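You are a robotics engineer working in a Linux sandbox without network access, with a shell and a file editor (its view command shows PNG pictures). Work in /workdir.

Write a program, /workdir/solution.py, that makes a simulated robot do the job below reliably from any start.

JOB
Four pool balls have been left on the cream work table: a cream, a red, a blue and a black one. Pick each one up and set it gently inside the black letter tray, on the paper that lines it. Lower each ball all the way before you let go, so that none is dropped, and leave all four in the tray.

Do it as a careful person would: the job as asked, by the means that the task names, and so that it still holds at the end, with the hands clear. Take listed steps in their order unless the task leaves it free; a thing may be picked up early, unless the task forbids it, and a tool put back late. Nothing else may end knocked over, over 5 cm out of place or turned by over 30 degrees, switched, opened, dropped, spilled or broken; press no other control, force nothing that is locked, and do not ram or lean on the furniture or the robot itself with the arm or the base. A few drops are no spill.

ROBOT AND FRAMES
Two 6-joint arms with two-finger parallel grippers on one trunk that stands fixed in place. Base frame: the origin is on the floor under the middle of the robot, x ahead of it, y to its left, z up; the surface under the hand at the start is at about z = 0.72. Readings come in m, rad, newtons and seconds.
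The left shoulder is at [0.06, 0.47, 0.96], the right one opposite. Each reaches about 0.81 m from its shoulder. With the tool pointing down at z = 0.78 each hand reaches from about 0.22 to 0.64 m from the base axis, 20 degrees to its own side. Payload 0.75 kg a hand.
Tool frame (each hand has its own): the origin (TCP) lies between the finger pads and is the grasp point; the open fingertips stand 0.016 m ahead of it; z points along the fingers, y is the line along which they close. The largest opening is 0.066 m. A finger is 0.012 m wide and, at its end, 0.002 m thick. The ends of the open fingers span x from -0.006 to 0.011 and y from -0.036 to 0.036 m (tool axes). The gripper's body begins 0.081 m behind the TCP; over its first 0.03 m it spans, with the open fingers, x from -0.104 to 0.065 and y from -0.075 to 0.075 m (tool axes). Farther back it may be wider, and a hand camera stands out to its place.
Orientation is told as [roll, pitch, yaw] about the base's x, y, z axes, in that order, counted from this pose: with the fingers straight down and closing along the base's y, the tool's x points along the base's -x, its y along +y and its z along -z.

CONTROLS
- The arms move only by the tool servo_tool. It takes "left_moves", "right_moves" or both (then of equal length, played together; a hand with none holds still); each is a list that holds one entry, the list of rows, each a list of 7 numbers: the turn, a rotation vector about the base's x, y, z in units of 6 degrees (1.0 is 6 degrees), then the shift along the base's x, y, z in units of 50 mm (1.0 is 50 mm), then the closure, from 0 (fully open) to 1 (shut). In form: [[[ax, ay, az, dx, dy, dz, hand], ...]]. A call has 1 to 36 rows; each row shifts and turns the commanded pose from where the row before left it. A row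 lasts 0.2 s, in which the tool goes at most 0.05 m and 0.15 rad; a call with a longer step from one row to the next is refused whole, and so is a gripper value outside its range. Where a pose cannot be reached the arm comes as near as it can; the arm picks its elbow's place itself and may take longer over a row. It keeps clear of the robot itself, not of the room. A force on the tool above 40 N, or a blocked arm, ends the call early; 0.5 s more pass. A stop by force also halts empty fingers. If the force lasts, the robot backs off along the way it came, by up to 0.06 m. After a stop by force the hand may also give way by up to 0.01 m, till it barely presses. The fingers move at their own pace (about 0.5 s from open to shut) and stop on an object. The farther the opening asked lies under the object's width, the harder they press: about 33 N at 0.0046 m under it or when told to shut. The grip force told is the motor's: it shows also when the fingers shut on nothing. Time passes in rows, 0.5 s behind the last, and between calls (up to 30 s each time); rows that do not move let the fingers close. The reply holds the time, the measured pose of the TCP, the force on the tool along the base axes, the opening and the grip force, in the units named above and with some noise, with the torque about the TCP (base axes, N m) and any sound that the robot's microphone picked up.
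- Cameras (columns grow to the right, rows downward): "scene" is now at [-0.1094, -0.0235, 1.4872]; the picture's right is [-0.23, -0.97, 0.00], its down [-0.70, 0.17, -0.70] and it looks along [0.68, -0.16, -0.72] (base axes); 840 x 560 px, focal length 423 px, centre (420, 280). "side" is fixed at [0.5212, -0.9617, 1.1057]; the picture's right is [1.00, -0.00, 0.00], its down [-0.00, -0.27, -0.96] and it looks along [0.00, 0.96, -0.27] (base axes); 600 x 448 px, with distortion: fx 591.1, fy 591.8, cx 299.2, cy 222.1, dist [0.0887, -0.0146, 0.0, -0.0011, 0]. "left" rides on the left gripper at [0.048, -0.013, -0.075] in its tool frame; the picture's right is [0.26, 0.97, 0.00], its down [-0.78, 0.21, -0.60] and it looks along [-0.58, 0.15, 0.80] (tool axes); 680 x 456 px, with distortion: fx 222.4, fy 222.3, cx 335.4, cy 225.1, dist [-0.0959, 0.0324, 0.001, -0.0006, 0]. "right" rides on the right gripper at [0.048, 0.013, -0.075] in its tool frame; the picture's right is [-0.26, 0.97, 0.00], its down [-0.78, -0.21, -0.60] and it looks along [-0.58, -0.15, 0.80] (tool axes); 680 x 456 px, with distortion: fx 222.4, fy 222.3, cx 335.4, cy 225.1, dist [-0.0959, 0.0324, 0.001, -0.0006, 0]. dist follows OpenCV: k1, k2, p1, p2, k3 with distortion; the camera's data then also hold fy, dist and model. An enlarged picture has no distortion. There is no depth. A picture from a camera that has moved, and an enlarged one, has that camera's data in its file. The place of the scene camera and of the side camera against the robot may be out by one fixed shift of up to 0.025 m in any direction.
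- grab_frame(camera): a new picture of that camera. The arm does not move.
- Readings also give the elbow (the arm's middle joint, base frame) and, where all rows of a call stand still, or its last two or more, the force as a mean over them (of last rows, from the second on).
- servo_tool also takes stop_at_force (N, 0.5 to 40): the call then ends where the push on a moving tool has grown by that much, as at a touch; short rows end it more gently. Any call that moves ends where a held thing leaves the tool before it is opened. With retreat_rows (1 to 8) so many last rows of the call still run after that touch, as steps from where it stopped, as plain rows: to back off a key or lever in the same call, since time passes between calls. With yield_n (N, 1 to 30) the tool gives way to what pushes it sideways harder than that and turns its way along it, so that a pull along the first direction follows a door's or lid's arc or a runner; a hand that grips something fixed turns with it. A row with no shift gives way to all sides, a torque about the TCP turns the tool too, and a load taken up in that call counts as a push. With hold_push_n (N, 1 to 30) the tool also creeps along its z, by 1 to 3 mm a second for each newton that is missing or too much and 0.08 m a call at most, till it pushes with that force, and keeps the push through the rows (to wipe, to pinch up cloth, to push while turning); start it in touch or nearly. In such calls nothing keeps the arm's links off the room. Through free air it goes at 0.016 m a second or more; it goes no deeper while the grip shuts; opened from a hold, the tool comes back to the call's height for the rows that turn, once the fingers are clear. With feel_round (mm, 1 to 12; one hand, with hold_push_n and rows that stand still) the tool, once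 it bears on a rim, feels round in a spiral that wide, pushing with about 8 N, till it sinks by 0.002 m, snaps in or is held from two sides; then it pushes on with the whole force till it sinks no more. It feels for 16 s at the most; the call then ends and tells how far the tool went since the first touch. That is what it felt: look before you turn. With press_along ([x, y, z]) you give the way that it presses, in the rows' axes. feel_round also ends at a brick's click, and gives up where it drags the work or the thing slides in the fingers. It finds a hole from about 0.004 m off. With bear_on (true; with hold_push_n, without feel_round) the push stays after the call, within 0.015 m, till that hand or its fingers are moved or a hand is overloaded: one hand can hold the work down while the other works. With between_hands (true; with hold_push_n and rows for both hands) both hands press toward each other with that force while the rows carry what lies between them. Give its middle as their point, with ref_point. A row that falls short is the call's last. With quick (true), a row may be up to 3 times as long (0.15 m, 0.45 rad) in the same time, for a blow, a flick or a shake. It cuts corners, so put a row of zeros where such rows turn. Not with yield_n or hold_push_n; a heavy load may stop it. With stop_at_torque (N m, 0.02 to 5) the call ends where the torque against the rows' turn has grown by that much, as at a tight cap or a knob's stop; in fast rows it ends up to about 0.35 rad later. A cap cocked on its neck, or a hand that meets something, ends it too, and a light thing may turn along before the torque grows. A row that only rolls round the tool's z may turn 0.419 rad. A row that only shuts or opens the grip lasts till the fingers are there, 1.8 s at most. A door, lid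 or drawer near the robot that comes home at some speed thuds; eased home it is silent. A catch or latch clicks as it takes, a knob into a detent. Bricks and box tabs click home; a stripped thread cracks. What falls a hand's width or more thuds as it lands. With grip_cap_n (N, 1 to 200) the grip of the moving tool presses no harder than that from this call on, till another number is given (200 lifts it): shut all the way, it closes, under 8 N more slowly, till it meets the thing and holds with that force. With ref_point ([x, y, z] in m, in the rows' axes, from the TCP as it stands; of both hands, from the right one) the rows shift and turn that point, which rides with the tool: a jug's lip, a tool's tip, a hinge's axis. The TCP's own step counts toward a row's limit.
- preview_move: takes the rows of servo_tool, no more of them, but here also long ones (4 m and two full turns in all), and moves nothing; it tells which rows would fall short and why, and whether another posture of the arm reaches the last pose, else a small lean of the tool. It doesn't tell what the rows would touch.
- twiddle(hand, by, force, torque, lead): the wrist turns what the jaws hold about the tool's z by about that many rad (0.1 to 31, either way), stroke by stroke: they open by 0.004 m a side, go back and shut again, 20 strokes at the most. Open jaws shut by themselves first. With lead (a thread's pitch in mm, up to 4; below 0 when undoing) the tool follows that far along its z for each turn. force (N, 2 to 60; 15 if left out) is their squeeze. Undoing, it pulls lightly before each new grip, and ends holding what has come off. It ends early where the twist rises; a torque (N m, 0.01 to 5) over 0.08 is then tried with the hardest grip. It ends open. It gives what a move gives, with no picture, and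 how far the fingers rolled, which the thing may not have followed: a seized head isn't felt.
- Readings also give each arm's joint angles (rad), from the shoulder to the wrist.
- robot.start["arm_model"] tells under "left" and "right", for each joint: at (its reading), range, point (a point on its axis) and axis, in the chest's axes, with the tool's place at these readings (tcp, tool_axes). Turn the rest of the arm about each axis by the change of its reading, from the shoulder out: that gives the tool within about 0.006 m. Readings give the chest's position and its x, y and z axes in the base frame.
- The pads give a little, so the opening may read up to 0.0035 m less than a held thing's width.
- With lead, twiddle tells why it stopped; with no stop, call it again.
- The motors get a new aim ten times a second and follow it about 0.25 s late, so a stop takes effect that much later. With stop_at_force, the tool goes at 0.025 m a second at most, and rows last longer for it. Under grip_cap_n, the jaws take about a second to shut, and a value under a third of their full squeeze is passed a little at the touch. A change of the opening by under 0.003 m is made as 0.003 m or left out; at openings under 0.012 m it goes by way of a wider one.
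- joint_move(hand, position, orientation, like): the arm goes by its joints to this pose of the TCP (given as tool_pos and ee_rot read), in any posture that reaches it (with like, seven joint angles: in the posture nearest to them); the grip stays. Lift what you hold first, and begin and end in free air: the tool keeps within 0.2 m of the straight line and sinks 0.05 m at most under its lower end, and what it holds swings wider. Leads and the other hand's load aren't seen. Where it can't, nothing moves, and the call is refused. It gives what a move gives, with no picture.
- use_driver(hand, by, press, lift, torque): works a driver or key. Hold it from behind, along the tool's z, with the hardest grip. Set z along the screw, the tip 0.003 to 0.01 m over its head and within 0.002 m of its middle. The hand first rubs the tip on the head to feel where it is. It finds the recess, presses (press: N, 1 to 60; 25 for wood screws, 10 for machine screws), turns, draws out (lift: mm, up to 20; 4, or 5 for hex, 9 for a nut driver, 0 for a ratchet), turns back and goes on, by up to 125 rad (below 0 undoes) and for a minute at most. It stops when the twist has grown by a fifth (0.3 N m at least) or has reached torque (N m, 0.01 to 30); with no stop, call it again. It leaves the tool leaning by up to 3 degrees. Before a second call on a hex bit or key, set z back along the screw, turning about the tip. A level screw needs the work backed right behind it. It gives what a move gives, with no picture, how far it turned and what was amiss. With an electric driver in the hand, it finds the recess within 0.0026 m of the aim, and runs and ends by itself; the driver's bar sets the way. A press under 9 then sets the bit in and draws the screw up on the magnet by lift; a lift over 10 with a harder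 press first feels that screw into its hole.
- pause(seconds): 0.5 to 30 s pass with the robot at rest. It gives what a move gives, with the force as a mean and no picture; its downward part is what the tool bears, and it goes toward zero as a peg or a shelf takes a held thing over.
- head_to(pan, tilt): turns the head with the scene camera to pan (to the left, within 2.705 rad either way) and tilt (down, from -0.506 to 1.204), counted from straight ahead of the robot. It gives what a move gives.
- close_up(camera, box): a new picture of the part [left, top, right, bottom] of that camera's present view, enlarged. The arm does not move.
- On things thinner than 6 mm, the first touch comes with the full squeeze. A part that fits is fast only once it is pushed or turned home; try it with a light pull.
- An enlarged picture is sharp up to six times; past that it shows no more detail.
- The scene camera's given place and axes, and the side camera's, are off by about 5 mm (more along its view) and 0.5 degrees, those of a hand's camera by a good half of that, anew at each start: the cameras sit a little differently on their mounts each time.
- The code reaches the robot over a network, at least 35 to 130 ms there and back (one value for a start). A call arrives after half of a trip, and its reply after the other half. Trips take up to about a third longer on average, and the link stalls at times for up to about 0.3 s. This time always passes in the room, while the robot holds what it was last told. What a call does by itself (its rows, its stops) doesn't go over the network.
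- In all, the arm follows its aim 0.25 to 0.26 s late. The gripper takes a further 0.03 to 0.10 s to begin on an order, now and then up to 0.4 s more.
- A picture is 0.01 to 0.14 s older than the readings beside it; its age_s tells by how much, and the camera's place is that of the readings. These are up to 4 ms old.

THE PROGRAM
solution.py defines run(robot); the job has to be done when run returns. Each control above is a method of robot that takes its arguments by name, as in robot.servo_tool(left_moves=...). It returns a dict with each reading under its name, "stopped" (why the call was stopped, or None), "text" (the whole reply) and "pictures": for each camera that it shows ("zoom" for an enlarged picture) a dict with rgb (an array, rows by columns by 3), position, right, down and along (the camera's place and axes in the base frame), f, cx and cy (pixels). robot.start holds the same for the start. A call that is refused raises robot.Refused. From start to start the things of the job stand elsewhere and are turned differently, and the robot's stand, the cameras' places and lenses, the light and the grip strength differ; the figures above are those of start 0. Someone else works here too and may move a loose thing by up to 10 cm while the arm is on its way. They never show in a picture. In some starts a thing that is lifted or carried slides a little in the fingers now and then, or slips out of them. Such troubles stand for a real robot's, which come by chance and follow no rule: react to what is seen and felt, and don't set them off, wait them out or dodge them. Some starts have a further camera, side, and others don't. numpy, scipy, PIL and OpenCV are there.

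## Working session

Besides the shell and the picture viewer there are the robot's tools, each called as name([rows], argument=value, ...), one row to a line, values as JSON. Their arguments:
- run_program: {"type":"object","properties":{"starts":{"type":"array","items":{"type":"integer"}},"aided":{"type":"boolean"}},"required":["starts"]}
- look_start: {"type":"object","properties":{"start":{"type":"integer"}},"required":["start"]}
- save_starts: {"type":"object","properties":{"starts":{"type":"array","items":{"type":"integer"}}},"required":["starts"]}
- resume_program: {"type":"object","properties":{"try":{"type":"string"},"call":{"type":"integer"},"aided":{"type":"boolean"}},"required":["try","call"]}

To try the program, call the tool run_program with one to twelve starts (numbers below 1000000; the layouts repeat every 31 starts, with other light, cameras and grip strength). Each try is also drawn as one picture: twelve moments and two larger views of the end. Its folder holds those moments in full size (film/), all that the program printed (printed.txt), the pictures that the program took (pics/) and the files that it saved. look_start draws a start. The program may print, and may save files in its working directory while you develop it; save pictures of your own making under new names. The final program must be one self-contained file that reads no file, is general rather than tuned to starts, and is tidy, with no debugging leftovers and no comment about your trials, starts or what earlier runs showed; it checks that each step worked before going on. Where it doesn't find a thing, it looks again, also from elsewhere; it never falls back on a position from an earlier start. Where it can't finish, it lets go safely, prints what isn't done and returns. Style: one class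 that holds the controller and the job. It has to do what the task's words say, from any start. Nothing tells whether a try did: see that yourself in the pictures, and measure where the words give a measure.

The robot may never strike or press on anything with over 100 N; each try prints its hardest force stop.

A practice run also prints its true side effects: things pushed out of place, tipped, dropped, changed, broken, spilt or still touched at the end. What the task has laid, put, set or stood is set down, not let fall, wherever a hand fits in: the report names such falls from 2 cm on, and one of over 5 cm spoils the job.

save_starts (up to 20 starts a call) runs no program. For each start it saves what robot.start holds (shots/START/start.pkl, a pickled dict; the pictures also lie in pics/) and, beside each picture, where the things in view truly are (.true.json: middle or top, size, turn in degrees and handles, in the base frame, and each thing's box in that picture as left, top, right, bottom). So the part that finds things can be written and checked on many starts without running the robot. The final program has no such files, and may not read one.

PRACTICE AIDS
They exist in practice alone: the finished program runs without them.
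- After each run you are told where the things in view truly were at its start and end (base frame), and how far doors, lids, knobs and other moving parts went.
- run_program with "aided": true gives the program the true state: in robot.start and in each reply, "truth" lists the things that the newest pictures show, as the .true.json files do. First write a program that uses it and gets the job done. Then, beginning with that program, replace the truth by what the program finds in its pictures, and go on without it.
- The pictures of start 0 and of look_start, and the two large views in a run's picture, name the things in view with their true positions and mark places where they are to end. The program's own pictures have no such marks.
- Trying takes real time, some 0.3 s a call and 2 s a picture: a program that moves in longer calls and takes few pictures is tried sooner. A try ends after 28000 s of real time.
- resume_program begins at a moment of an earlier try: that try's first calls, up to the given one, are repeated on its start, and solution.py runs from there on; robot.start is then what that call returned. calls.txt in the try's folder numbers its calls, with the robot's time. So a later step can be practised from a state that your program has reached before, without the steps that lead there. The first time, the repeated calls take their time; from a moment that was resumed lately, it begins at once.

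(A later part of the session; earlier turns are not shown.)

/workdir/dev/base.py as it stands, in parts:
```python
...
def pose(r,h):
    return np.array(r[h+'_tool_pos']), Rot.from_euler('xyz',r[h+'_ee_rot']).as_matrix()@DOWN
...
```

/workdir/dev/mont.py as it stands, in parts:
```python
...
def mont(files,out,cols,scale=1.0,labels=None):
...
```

run_program(starts=[0,2,3,5,6,9,12,14,15,16,17,19], aided=true)

```text
start 0: the program ran to its end; ended at 48 s after 47 calls; force stops 0; side effects: none; picture: runs/003_start0/film.png
truly, at the start (base frame, m): cue ball middle [0.398, 0.187, 0.749], turned 40.0 degrees; letter tray middle [0.561, -0.071, 0.752], turned 114.0 degrees; pool ball middle [0.533, 0.178, 0.749], turned -88.0 degrees; pool ball middle [0.417, -0.314, 0.749], turned 84.0 degrees; pool ball middle [0.572, -0.388, 0.749], turned 147.0 degrees; loose sheet middle [0.561, -0.071, 0.724], its own corners [[0.732, -0.113, 0.724], [0.645, 0.084, 0.724], [0.39, -0.029, 0.724], [0.477, -0.226, 0.724]], 100% lying open
truly, at the end (base frame, m): cue ball middle [0.398, 0.187, 0.749], turned 40.0 degrees; letter tray middle [0.561, -0.071, 0.752], turned 114.0 degrees; pool ball middle [0.533, 0.178, 0.749], turned -88.0 degrees; pool ball middle [0.417, -0.314, 0.749], turned 84.0 degrees; pool ball middle [0.572, -0.388, 0.749], turned 147.0 degrees
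truly, parts that move: ring lever turns from 0 (shut) to 40 (open) degrees: -0 at the start, -0 to -0 on the way, -0 at the end; binder ring half turns from 0 (shut) to 20 (open) degrees: -0 at the start, -0 to -0 on the way, -0 at the end; binder front cover turns from 97 (shut) to 0 (open) degrees: 0 at the start, 0 to 0 on the way, 0 at the end; binder ring half turns from 0 (shut) to 20 (open) degrees: -0 at the start, -0 to -0 on the way, -0 at the end; binder back cover turns from 97 (shut) to 0 (open) degrees: 0 at the start, 0 to 0 on the way, 0 at the end

start 2: the program ran to its end; ended at 46 s after 47 calls; force stops 0; side effects: none; picture: runs/003_start2/film.png
truly, at the start (base frame, m): cue ball middle [0.265, 0.278, 0.749], turned -152.0 degrees; letter tray middle [0.514, -0.016, 0.752], turned -17.0 degrees; pool ball middle [0.485, 0.267, 0.749], turned -140.0 degrees; pool ball middle [0.368, -0.274, 0.749], turned -102.0 degrees; pool ball middle [0.576, -0.276, 0.749], turned -38.0 degrees; loose sheet middle [0.514, -0.016, 0.724], its own corners [[0.369, -0.117, 0.724], [0.575, -0.181, 0.724], [0.659, 0.085, 0.724], [0.453, 0.149, 0.724]], 100% lying open
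truly, at the end (base frame, m): cue ball middle [0.265, 0.278, 0.749], turned -152.0 degrees; letter tray middle [0.514, -0.016, 0.752], turned -17.0 degrees; pool ball middle [0.485, 0.267, 0.749], turned -140.0 degrees; pool ball middle [0.368, -0.274, 0.749], turned -102.0 degrees; pool ball middle [0.576, -0.276, 0.749], turned -38.0 degrees
truly, parts that move: ring lever turns from 0 (shut) to 40 (open) degrees: -0 at the start, -0 to -0 on the way, -0 at the end; binder back cover turns from 97 (shut) to 0 (open) degrees: 0 at the start, 0 to 0 on the way, 0 at the end; binder ring half turns from 0 (shut) to 20 (open) degrees: -0 at the start, -0 to -0 on the way, -0 at the end; binder ring half turns from 0 (shut) to 20 (open) degrees: -0 at the start, -0 to -0 on the way, -0 at the end; binder front cover turns from 97 (shut) to 0 (open) degrees: 0 at the start, 0 to 0 on the way, 0 at the end

start 3: the program ran to its end; ended at 49 s after 47 calls; force stops 0; side effects: none; picture: runs/003_start3/film.png
truly, at the start (base frame, m): cue ball middle [0.527, 0.213, 0.749], turned 88.0 degrees; letter tray middle [0.595, -0.066, 0.752], turned 75.0 degrees; pool ball middle [0.707, 0.185, 0.749], turned 145.0 degrees; pool ball middle [0.594, -0.294, 0.749], turned 162.0 degrees; pool ball middle [0.712, -0.342, 0.749], turned -168.0 degrees; loose sheet middle [0.595, -0.066, 0.724], its own corners [[0.702, -0.207, 0.724], [0.758, 0.002, 0.724], [0.488, 0.075, 0.724], [0.432, -0.134, 0.724]], 100% lying open
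truly, at the end (base frame, m): cue ball middle [0.527, 0.213, 0.749], turned 88.0 degrees; letter tray middle [0.595, -0.066, 0.752], turned 75.0 degrees; pool ball middle [0.707, 0.185, 0.749], turned 145.0 degrees; pool ball middle [0.594, -0.294, 0.749], turned 162.0 degrees; pool ball middle [0.712, -0.342, 0.749], turned -168.0 degrees
truly, parts that move: binder back cover turns from 97 (shut) to 0 (open) degrees: 0 at the start, 0 to 0 on the way, 0 at the end; ring lever turns from 0 (shut) to 40 (open) degrees: -0 at the start, -0 to -0 on the way, -0 at the end; binder ring half turns from 0 (shut) to 20 (open) degrees: -0 at the start, -0 to -0 on the way, -0 at the end; binder ring half turns from 0 (shut) to 20 (open) degrees: -0 at the start, -0 to -0 on the way, -0 at the end; binder ring half turns from 0 (shut) to 20 (open) degrees: -0 at the start, -0 to -0 on the way, -0 at the end; binder front cover turns from 97 (shut) to 0 (open) degrees: 0 at the start, 0 to 0 on the way, 0 at the end

start 5: the program ran to its end; ended at 47 s after 47 calls; force stops 0; side effects: none; picture: runs/003_start5/film.png
truly, at the start (base frame, m): cue ball middle [0.359, 0.162, 0.749], turned 68.0 degrees; letter tray middle [0.537, -0.05, 0.752], turned -88.0 degrees; pool ball middle [0.575, 0.164, 0.749], turned -100.0 degrees; pool ball middle [0.468, -0.321, 0.749], turned 3.0 degrees; pool ball middle [0.571, -0.442, 0.749], turned -154.0 degrees; loose sheet middle [0.537, -0.05, 0.724], its own corners [[0.394, 0.053, 0.724], [0.401, -0.163, 0.724], [0.68, -0.153, 0.724], [0.673, 0.062, 0.724]], 100% lying open
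truly, at the end (base frame, m): cue ball middle [0.359, 0.162, 0.749], turned 68.0 degrees; letter tray middle [0.537, -0.05, 0.752], turned -88.0 degrees; pool ball middle [0.575, 0.164, 0.749], turned -100.0 degrees; pool ball middle [0.468, -0.321, 0.749], turned 3.0 degrees; pool ball middle [0.571, -0.442, 0.749], turned -154.0 degrees
truly, parts that move: ring lever turns from 0 (shut) to 40 (open) degrees: -0 at the start, -0 to -0 on the way, -0 at the end; binder front cover turns from 97 (shut) to 0 (open) degrees: 0 at the start, 0 to 0 on the way, 0 at the end; binder ring half turns from 0 (shut) to 20 (open) degrees: -0 at the start, -0 to -0 on the way, -0 at the end; binder ring half turns from 0 (shut) to 20 (open) degrees: -0 at the start, -0 to -0 on the way, -0 at the end

start 6: the program ran to its end; ended at 48 s after 47 calls; force stops 0; side effects: none; picture: runs/003_start6/film.png
truly, at the start (base frame, m): cue ball middle [0.391, 0.15, 0.749], turned 139.0 degrees; letter tray middle [0.46, -0.047, 0.752], turned 88.0 degrees; pool ball middle [0.508, 0.143, 0.749], turned 129.0 degrees; pool ball middle [0.464, -0.336, 0.749], turned 58.0 degrees; pool ball middle [0.504, -0.448, 0.749], turned -29.0 degrees; loose sheet middle [0.46, -0.047, 0.724], its own corners [[0.595, -0.16, 0.724], [0.604, 0.055, 0.724], [0.325, 0.066, 0.724], [0.316, -0.15, 0.724]], 100% lying open
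truly, at the end (base frame, m): cue ball middle [0.391, 0.15, 0.749], turned 139.0 degrees; letter tray middle [0.46, -0.047, 0.752], turned 88.0 degrees; pool ball middle [0.508, 0.143, 0.749], turned 129.0 degrees; pool ball middle [0.464, -0.336, 0.749], turned 58.0 degrees; pool ball middle [0.504, -0.448, 0.749], turned -29.0 degrees
truly, parts that move: binder front cover turns from 97 (shut) to 0 (open) degrees: 0 at the start, 0 to 0 on the way, 0 at the end; binder ring half turns from 0 (shut) to 20 (open) degrees: -0 at the start, -0 to -0 on the way, -0 at the end

start 9: the program ran to its end; ended at 46 s after 47 calls; force stops 0; side effects: none; picture: runs/003_start9/film.png
truly, at the start (base frame, m): cue ball middle [0.493, 0.253, 0.749], turned 74.0 degrees; letter tray middle [0.47, 0.039, 0.752], turned 78.0 degrees; pool ball middle [0.61, 0.247, 0.749], turned -82.0 degrees; pool ball middle [0.388, -0.296, 0.749], turned 131.0 degrees; pool ball middle [0.604, -0.342, 0.749], turned 111.0 degrees; loose sheet middle [0.47, 0.039, 0.724], its own corners [[0.584, -0.095, 0.724], [0.629, 0.116, 0.724], [0.356, 0.173, 0.724], [0.311, -0.038, 0.724]], 100% lying open
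truly, at the end (base frame, m): cue ball middle [0.493, 0.253, 0.749], turned 74.0 degrees; letter tray middle [0.47, 0.039, 0.752], turned 78.0 degrees; pool ball middle [0.61, 0.247, 0.749], turned -82.0 degrees; pool ball middle [0.388, -0.296, 0.749], turned 131.0 degrees; pool ball middle [0.604, -0.342, 0.749], turned 111.0 degrees
truly, parts that move: binder front cover turns from 97 (shut) to 0 (open) degrees: 0 at the start, 0 to 0 on the way, 0 at the end; binder ring half turns from 0 (shut) to 20 (open) degrees: -0 at the start, -0 to -0 on the way, -0 at the end; ring lever turns from 0 (shut) to 40 (open) degrees: -0 at the start, -0 to -0 on the way, -0 at the end

start 12: the program ran to its end; ended at 48 s after 47 calls; force stops 0; side effects: none; picture: runs/003_start12/film.png
truly, at the start (base frame, m): cue ball middle [0.3, 0.251, 0.749], turned 107.0 degrees; letter tray middle [0.497, -0.019, 0.752], turned -126.0 degrees; pool ball middle [0.452, 0.281, 0.749], turned 121.0 degrees; pool ball middle [0.382, -0.277, 0.749], turned -146.0 degrees; pool ball middle [0.508, -0.279, 0.749], turned 132.0 degrees; loose sheet middle [0.497, -0.019, 0.724], its own corners [[0.447, 0.15, 0.724], [0.321, -0.025, 0.724], [0.547, -0.188, 0.724], [0.673, -0.013, 0.724]], 100% lying open
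truly, at the end (base frame, m): cue ball middle [0.3, 0.251, 0.749], turned 107.0 degrees; letter tray middle [0.497, -0.019, 0.752], turned -126.0 degrees; pool ball middle [0.452, 0.281, 0.749], turned 121.0 degrees; pool ball middle [0.382, -0.277, 0.749], turned -146.0 degrees; pool ball middle [0.508, -0.279, 0.749], turned 132.0 degrees
truly, parts that move: ring lever turns from 0 (shut) to 40 (open) degrees: -0 at the start, -0 to -0 on the way, -0 at the end; binder ring half turns from 0 (shut) to 20 (open) degrees: -0 at the start, -0 to -0 on the way, -0 at the end; binder ring half turns from 0 (shut) to 20 (open) degrees: -0 at the start, -0 to -0 on the way, -0 at the end; binder front cover turns from 97 (shut) to 0 (open) degrees: 0 at the start, 0 to 0 on the way, 0 at the end; binder back cover turns from 97 (shut) to 0 (open) degrees: 0 at the start, 0 to 0 on the way, 0 at the end

start 14: the program ran to its end; ended at 46 s after 47 calls; force stops 0; side effects: none; picture: runs/003_start14/film.png
truly, at the start (base frame, m): cue ball middle [0.516, 0.263, 0.749], turned -95.0 degrees; letter tray middle [0.478, -0.012, 0.752], turned 80.0 degrees; pool ball middle [0.6, 0.253, 0.749], turned 117.0 degrees; pool ball middle [0.502, -0.271, 0.749], turned -64.0 degrees; pool ball middle [0.731, -0.308, 0.749], turned 154.0 degrees; loose sheet middle [0.478, -0.012, 0.724], its own corners [[0.597, -0.142, 0.724], [0.634, 0.071, 0.724], [0.359, 0.118, 0.724], [0.322, -0.095, 0.724]], 100% lying open
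truly, at the end (base frame, m): cue ball middle [0.516, 0.263, 0.749], turned -95.0 degrees; letter tray middle [0.478, -0.012, 0.752], turned 80.0 degrees; pool ball middle [0.6, 0.253, 0.749], turned 117.0 degrees; pool ball middle [0.502, -0.271, 0.749], turned -64.0 degrees; pool ball middle [0.731, -0.308, 0.749], turned 154.0 degrees
truly, parts that move: binder front cover turns from 97 (shut) to 0 (open) degrees: 0 at the start, 0 to 0 on the way, 0 at the end; binder ring half turns from 0 (shut) to 20 (open) degrees: -0 at the start, -0 to -0 on the way, -0 at the end; binder ring half turns from 0 (shut) to 20 (open) degrees: -0 at the start, -0 to -0 on the way, -0 at the end; binder back cover turns from 97 (shut) to 0 (open) degrees: 0 at the start, 0 to 0 on the way, 0 at the end

start 15: the program ran to its end; ended at 47 s after 47 calls; force stops 0; side effects: none; picture: runs/003_start15/film.png
truly, at the start (base frame, m): cue ball middle [0.446, 0.141, 0.749], turned 102.0 degrees; letter tray middle [0.536, -0.045, 0.752], turned 87.0 degrees; pool ball middle [0.687, 0.16, 0.749], turned 44.0 degrees; pool ball middle [0.38, -0.236, 0.749], turned 91.0 degrees; pool ball middle [0.482, -0.419, 0.749], turned 155.0 degrees; loose sheet middle [0.536, -0.045, 0.724], its own corners [[0.67, -0.16, 0.724], [0.681, 0.055, 0.724], [0.402, 0.07, 0.724], [0.391, -0.146, 0.724]], 100% lying open
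truly, at the end (base frame, m): cue ball middle [0.446, 0.141, 0.749], turned 102.0 degrees; letter tray middle [0.536, -0.045, 0.752], turned 87.0 degrees; pool ball middle [0.687, 0.16, 0.749], turned 44.0 degrees; pool ball middle [0.38, -0.236, 0.749], turned 91.0 degrees; pool ball middle [0.482, -0.419, 0.749], turned 155.0 degrees
truly, parts that move: binder back cover turns from 97 (shut) to 0 (open) degrees: 0 at the start, 0 to 0 on the way, 0 at the end; ring lever turns from 0 (shut) to 40 (open) degrees: -0 at the start, -0 to -0 on the way, -0 at the end

start 16: the program ran to its end; ended at 48 s after 47 calls; force stops 0; side effects: none; picture: runs/003_start16/film.png
truly, at the start (base frame, m): cue ball middle [0.307, 0.289, 0.749], turned 20.0 degrees; letter tray middle [0.446, 0.034, 0.752], turned 62.0 degrees; pool ball middle [0.542, 0.364, 0.749], turned 155.0 degrees; pool ball middle [0.496, -0.211, 0.749], turned -98.0 degrees; pool ball middle [0.675, -0.215, 0.749], turned 173.0 degrees; loose sheet middle [0.446, 0.034, 0.724], its own corners [[0.519, -0.127, 0.724], [0.62, 0.065, 0.724], [0.373, 0.194, 0.724], [0.272, 0.003, 0.724]], 100% lying open
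truly, at the end (base frame, m): cue ball middle [0.307, 0.289, 0.749], turned 20.0 degrees; letter tray middle [0.446, 0.034, 0.752], turned 62.0 degrees; pool ball middle [0.542, 0.364, 0.749], turned 155.0 degrees; pool ball middle [0.496, -0.211, 0.749], turned -98.0 degrees; pool ball middle [0.675, -0.215, 0.749], turned 173.0 degrees
truly, parts that move: ring lever turns from 0 (shut) to 40 (open) degrees: -0 at the start, -0 to -0 on the way, -0 at the end; binder ring half turns from 0 (shut) to 20 (open) degrees: -0 at the start, -0 to -0 on the way, -0 at the end; binder ring half turns from 0 (shut) to 20 (open) degrees: -0 at the start, -0 to -0 on the way, -0 at the end; binder front cover turns from 97 (shut) to 0 (open) degrees: 0 at the start, 0 to 0 on the way, 0 at the end

start 17: the program ran to its end; ended at 46 s after 47 calls; force stops 0; side effects: none; picture: runs/003_start17/film.png
truly, at the start (base frame, m): cue ball middle [0.482, 0.317, 0.749], turned -131.0 degrees; letter tray middle [0.416, 0.079, 0.752], turned 81.0 degrees; pool ball middle [0.708, 0.216, 0.749], turned -148.0 degrees; pool ball middle [0.441, -0.279, 0.749], turned 37.0 degrees; pool ball middle [0.672, -0.296, 0.749], turned 124.0 degrees; loose sheet middle [0.416, 0.079, 0.724], its own corners [[0.537, -0.049, 0.724], [0.57, 0.164, 0.724], [0.295, 0.207, 0.724], [0.262, -0.006, 0.724]], 100% lying open
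truly, at the end (base frame, m): cue ball middle [0.482, 0.317, 0.749], turned -131.0 degrees; letter tray middle [0.416, 0.079, 0.752], turned 81.0 degrees; pool ball middle [0.708, 0.216, 0.749], turned -148.0 degrees; pool ball middle [0.441, -0.279, 0.749], turned 37.0 degrees; pool ball middle [0.672, -0.296, 0.749], turned 124.0 degrees
truly, parts that move: binder back cover turns from 97 (shut) to 0 (open) degrees: 0 at the start, 0 to 0 on the way, 0 at the end; ring lever turns from 0 (shut) to 40 (open) degrees: -0 at the start, -0 to -0 on the way, -0 at the end; binder front cover turns from 97 (shut) to 0 (open) degrees: 0 at the start, 0 to 0 on the way, 0 at the end; binder ring half turns from 0 (shut) to 20 (open) degrees: -0 at the start, -0 to -0 on the way, -0 at the end; binder ring half turns from 0 (shut) to 20 (open) degrees: -0 at the start, -0 to -0 on the way, -0 at the end

start 19: the program ran to its end; ended at 48 s after 47 calls; force stops 0; side effects: none; picture: runs/003_start19/film.png
truly, at the start (base frame, m): cue ball middle [0.432, 0.306, 0.749], turned -112.0 degrees; letter tray middle [0.502, 0.008, 0.752], turned 103.0 degrees; pool ball middle [0.569, 0.357, 0.749], turned 68.0 degrees; pool ball middle [0.376, -0.25, 0.749], turned 160.0 degrees; pool ball middle [0.559, -0.264, 0.749], turned 88.0 degrees; loose sheet middle [0.502, 0.008, 0.724], its own corners [[0.662, -0.067, 0.724], [0.615, 0.144, 0.724], [0.342, 0.083, 0.724], [0.389, -0.128, 0.724]], 100% lying open
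truly, at the end (base frame, m): cue ball middle [0.432, 0.306, 0.749], turned -112.0 degrees; letter tray middle [0.502, 0.008, 0.752], turned 103.0 degrees; pool ball middle [0.569, 0.357, 0.749], turned 68.0 degrees; pool ball middle [0.376, -0.25, 0.749], turned 160.0 degrees; pool ball middle [0.559, -0.264, 0.749], turned 88.0 degrees
truly, parts that move: ring lever turns from 0 (shut) to 40 (open) degrees: -0 at the start, -0 to -0 on the way, -0 at the end; binder ring half turns from 0 (shut) to 20 (open) degrees: -0 at the start, -0 to -0 on the way, -0 at the end; binder ring half turns from 0 (shut) to 20 (open) degrees: -0 at the start, -0 to -0 on the way, -0 at the end; binder front cover turns from 97 (shut) to 0 (open) degrees: 0 at the start, 0 to 0 on the way, 0 at the end
```

```bash
cd /workdir/dev; cat > data.py <<'E'
import pickle,cv2,glob,numpy as np
def load(run):
    L=pickle.load(open('/workdir/runs/%s/log.pkl'%run,'rb'))
    for e in L:
        if 'pic' in e: e['pic']['rgb']=cv2.imdecode(e['pic']['rgb'],1)
    return L
ST=[0,2,3,5,6,9,12,14,15,16,17,19]
E
python3 -c "
from data import *; from mont import *
L=load('003_start15')
ims=[e['pic']['rgb'][...,::-1] for e in L]
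mont([ims[1],ims[10],ims[0]],'m1.png',2,0.9)
mont([ims[i] for i in (2,3,4,5,7,8,9,13,16)],'m2.png',3,0.85)
"
```

```text
(no output)
```

View /workdir/dev/m1.png

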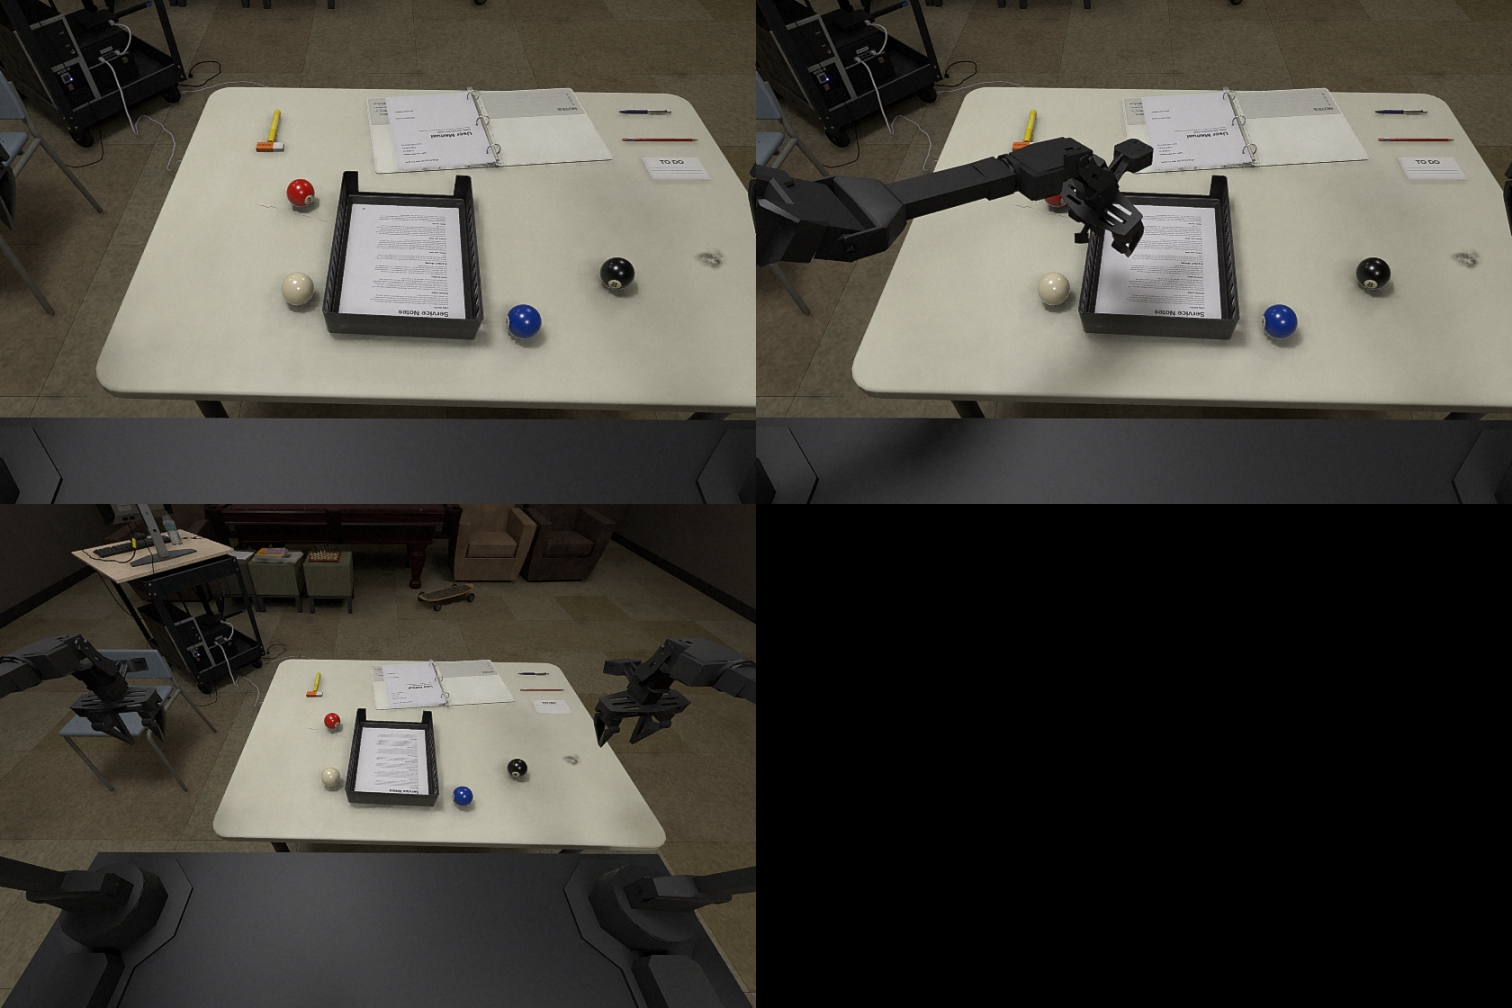

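View /workdir/dev/m2.png

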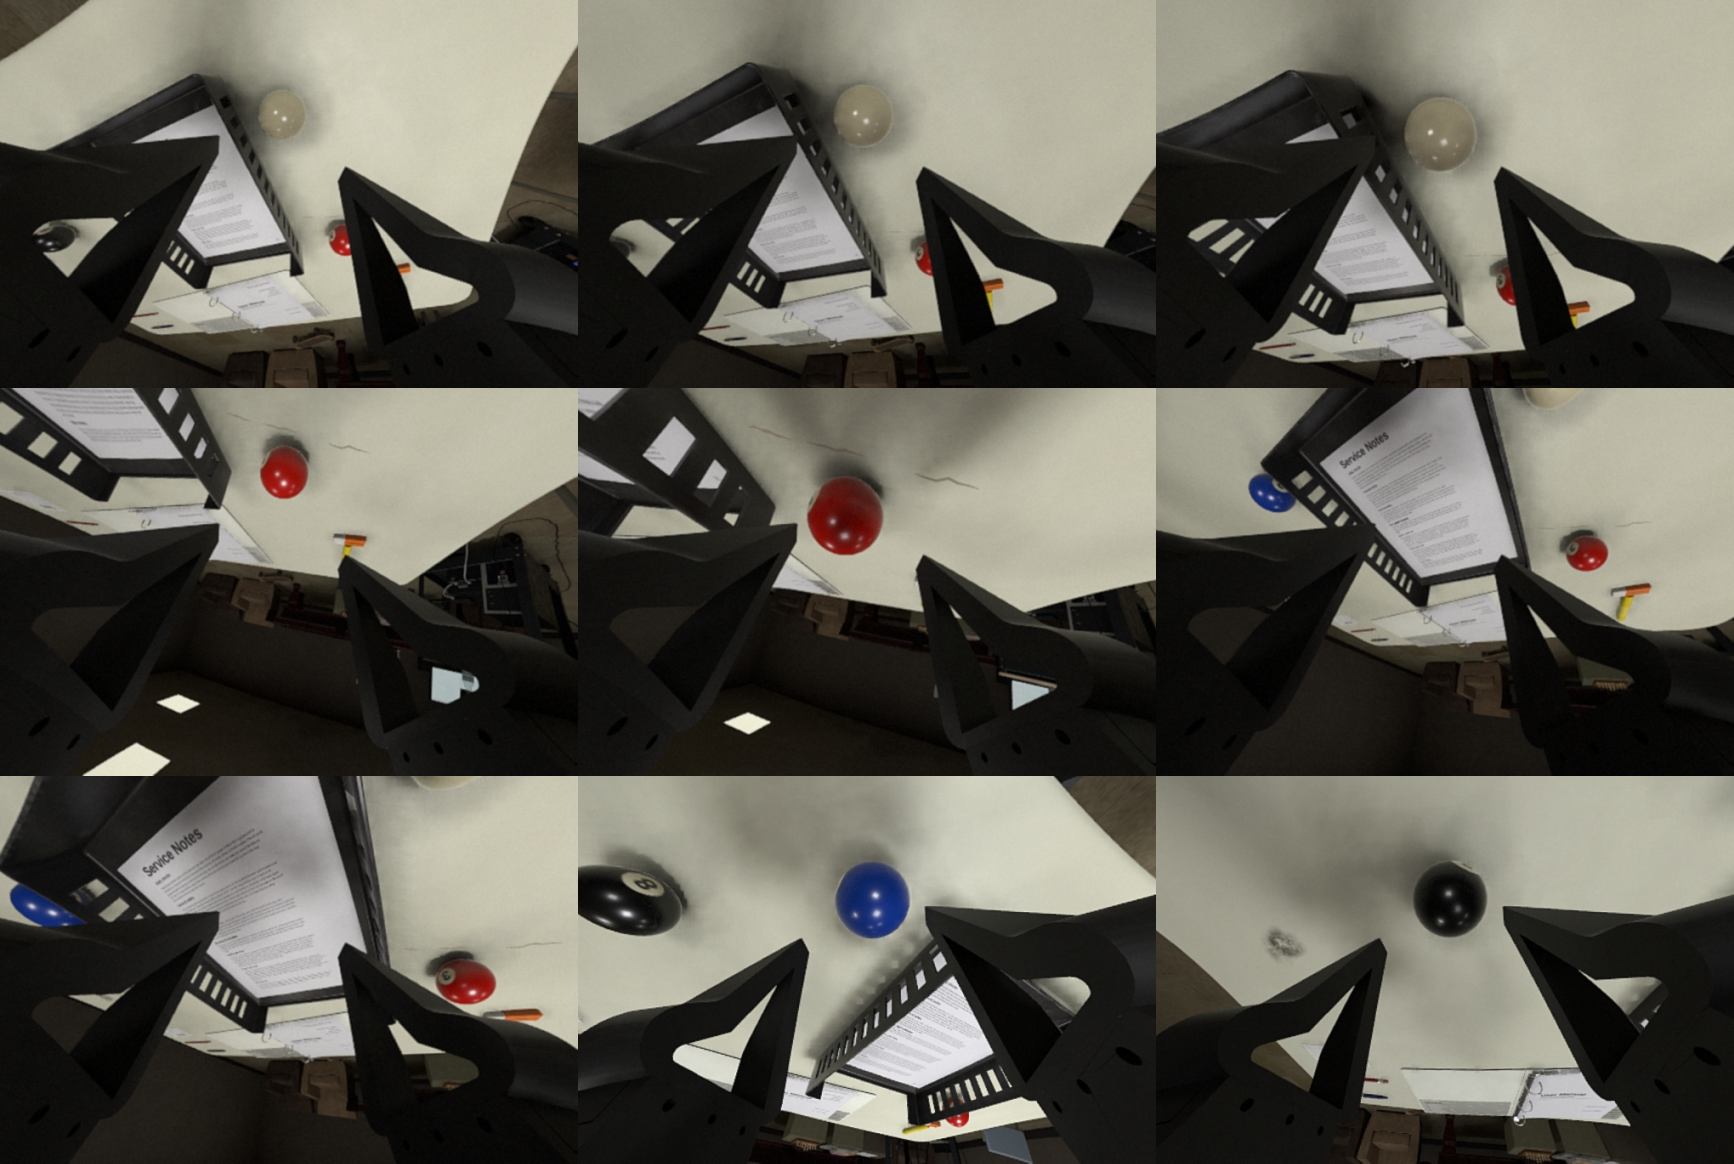

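```bash
cd /workdir/dev; cat > t1.py <<'E'
from data import *; from mont import *
ims=[];
for s in (0,3,6,12,16,19):
    L=load('003_start%d'%s)
    for i,(x0,y0,x1,y1) in ((1,(200,150,520,420)),(4,(180,30,500,300))):
        rgb=L[i]['pic']['rgb'].astype(np.float32)
        b=cv2.GaussianBlur(rgb,(0,0),1.0)+6
        lg=np.log(b)
        br=b.min(2); m=br>np.percentile(br,75)
        u=lg[...,0]-lg[...,1]; v=lg[...,2]-lg[...,1]
        u0,v0=np.median(u[m]),np.median(v[m])
        w=(u-u0)-(v-v0)
        vis=np.clip(128+w*600,0,255).astype(np.uint8)
        ims.append(L[i]['pic']['rgb'][y0:y1,x0:x1,::-1]); ims.append(cv2.cvtColor(vis,cv2.COLOR_GRAY2BGR)[y0:y1,x0:x1])
        print(s,i,np.median(rgb[m],0),round(u0,3),round(v0,3))
mont(ims,'m1.png',8,0.72)
import pickle
ims=[]
for s in range(20):
    S=pickle.load(open('../shots/%d/start.pkl'%s,'rb'))
    from base import *
    out=[]
    for h in('left','right'):
        p,R=pose(S,h); c=S['pictures'][h]
        out+=[(R.T@(c['position']-p)*1000).round(1),(R.T@c['along']).round(3)]
    if s<5: print(out)
    ims.append((255*(S['pictures']['right']['rgb'][120:260,220:460,::-1]/255.)**0.6).astype(np.uint8))
mont(ims[:12],'m2.png',6,1.2)
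E
python3 t1.py
```

```text
0 1 [197. 201. 186.] -0.023 -0.081
0 4 [207. 205. 184.] 0.01 -0.108
3 1 [194. 191. 175.] 0.015 -0.09
3 4 [173. 179. 170.] -0.028 -0.05
6 1 [181. 177. 158.] 0.027 -0.109
6 4 [199. 195. 172.] 0.025 -0.121
12 1 [183. 175. 148.] 0.043 -0.166
12 4 [204. 195. 164.] 0.042 -0.173
16 1 [203. 193. 167.] 0.048 -0.146
16 4 [224. 212. 181.] 0.051 -0.156
19 1 [190. 190. 177.] 0.005 -0.07
19 4 [220. 217. 201.] 0.014 -0.078
[array([ 48.5, -12.9, -75.2]), array([-0.577,  0.152,  0.802]), array([ 47. ,  12.3, -74.8]), array([-0.576, -0.152,  0.803])]
[array([ 48.5, -12.5, -74.9]), array([-0.578,  0.153,  0.802]), array([ 48.9,  12.1, -74.8]), array([-0.578, -0.153,  0.802])]
[array([ 48.1, -12.6, -75. ]), array([-0.576,  0.153,  0.803]), array([ 49.1,  12.3, -74.8]), array([-0.577, -0.153,  0.803])]
[array([ 48.2, -12.7, -75. ]), array([-0.576,  0.154,  0.803]), array([ 48.6,  13.6, -74.9]), array([-0.576, -0.152,  0.803])]
[array([ 48.4, -12.7, -74.7]), array([-0.578,  0.152,  0.802]), array([ 45.7,  13.1, -72.2]), array([-0.578, -0.153,  0.802])]
```

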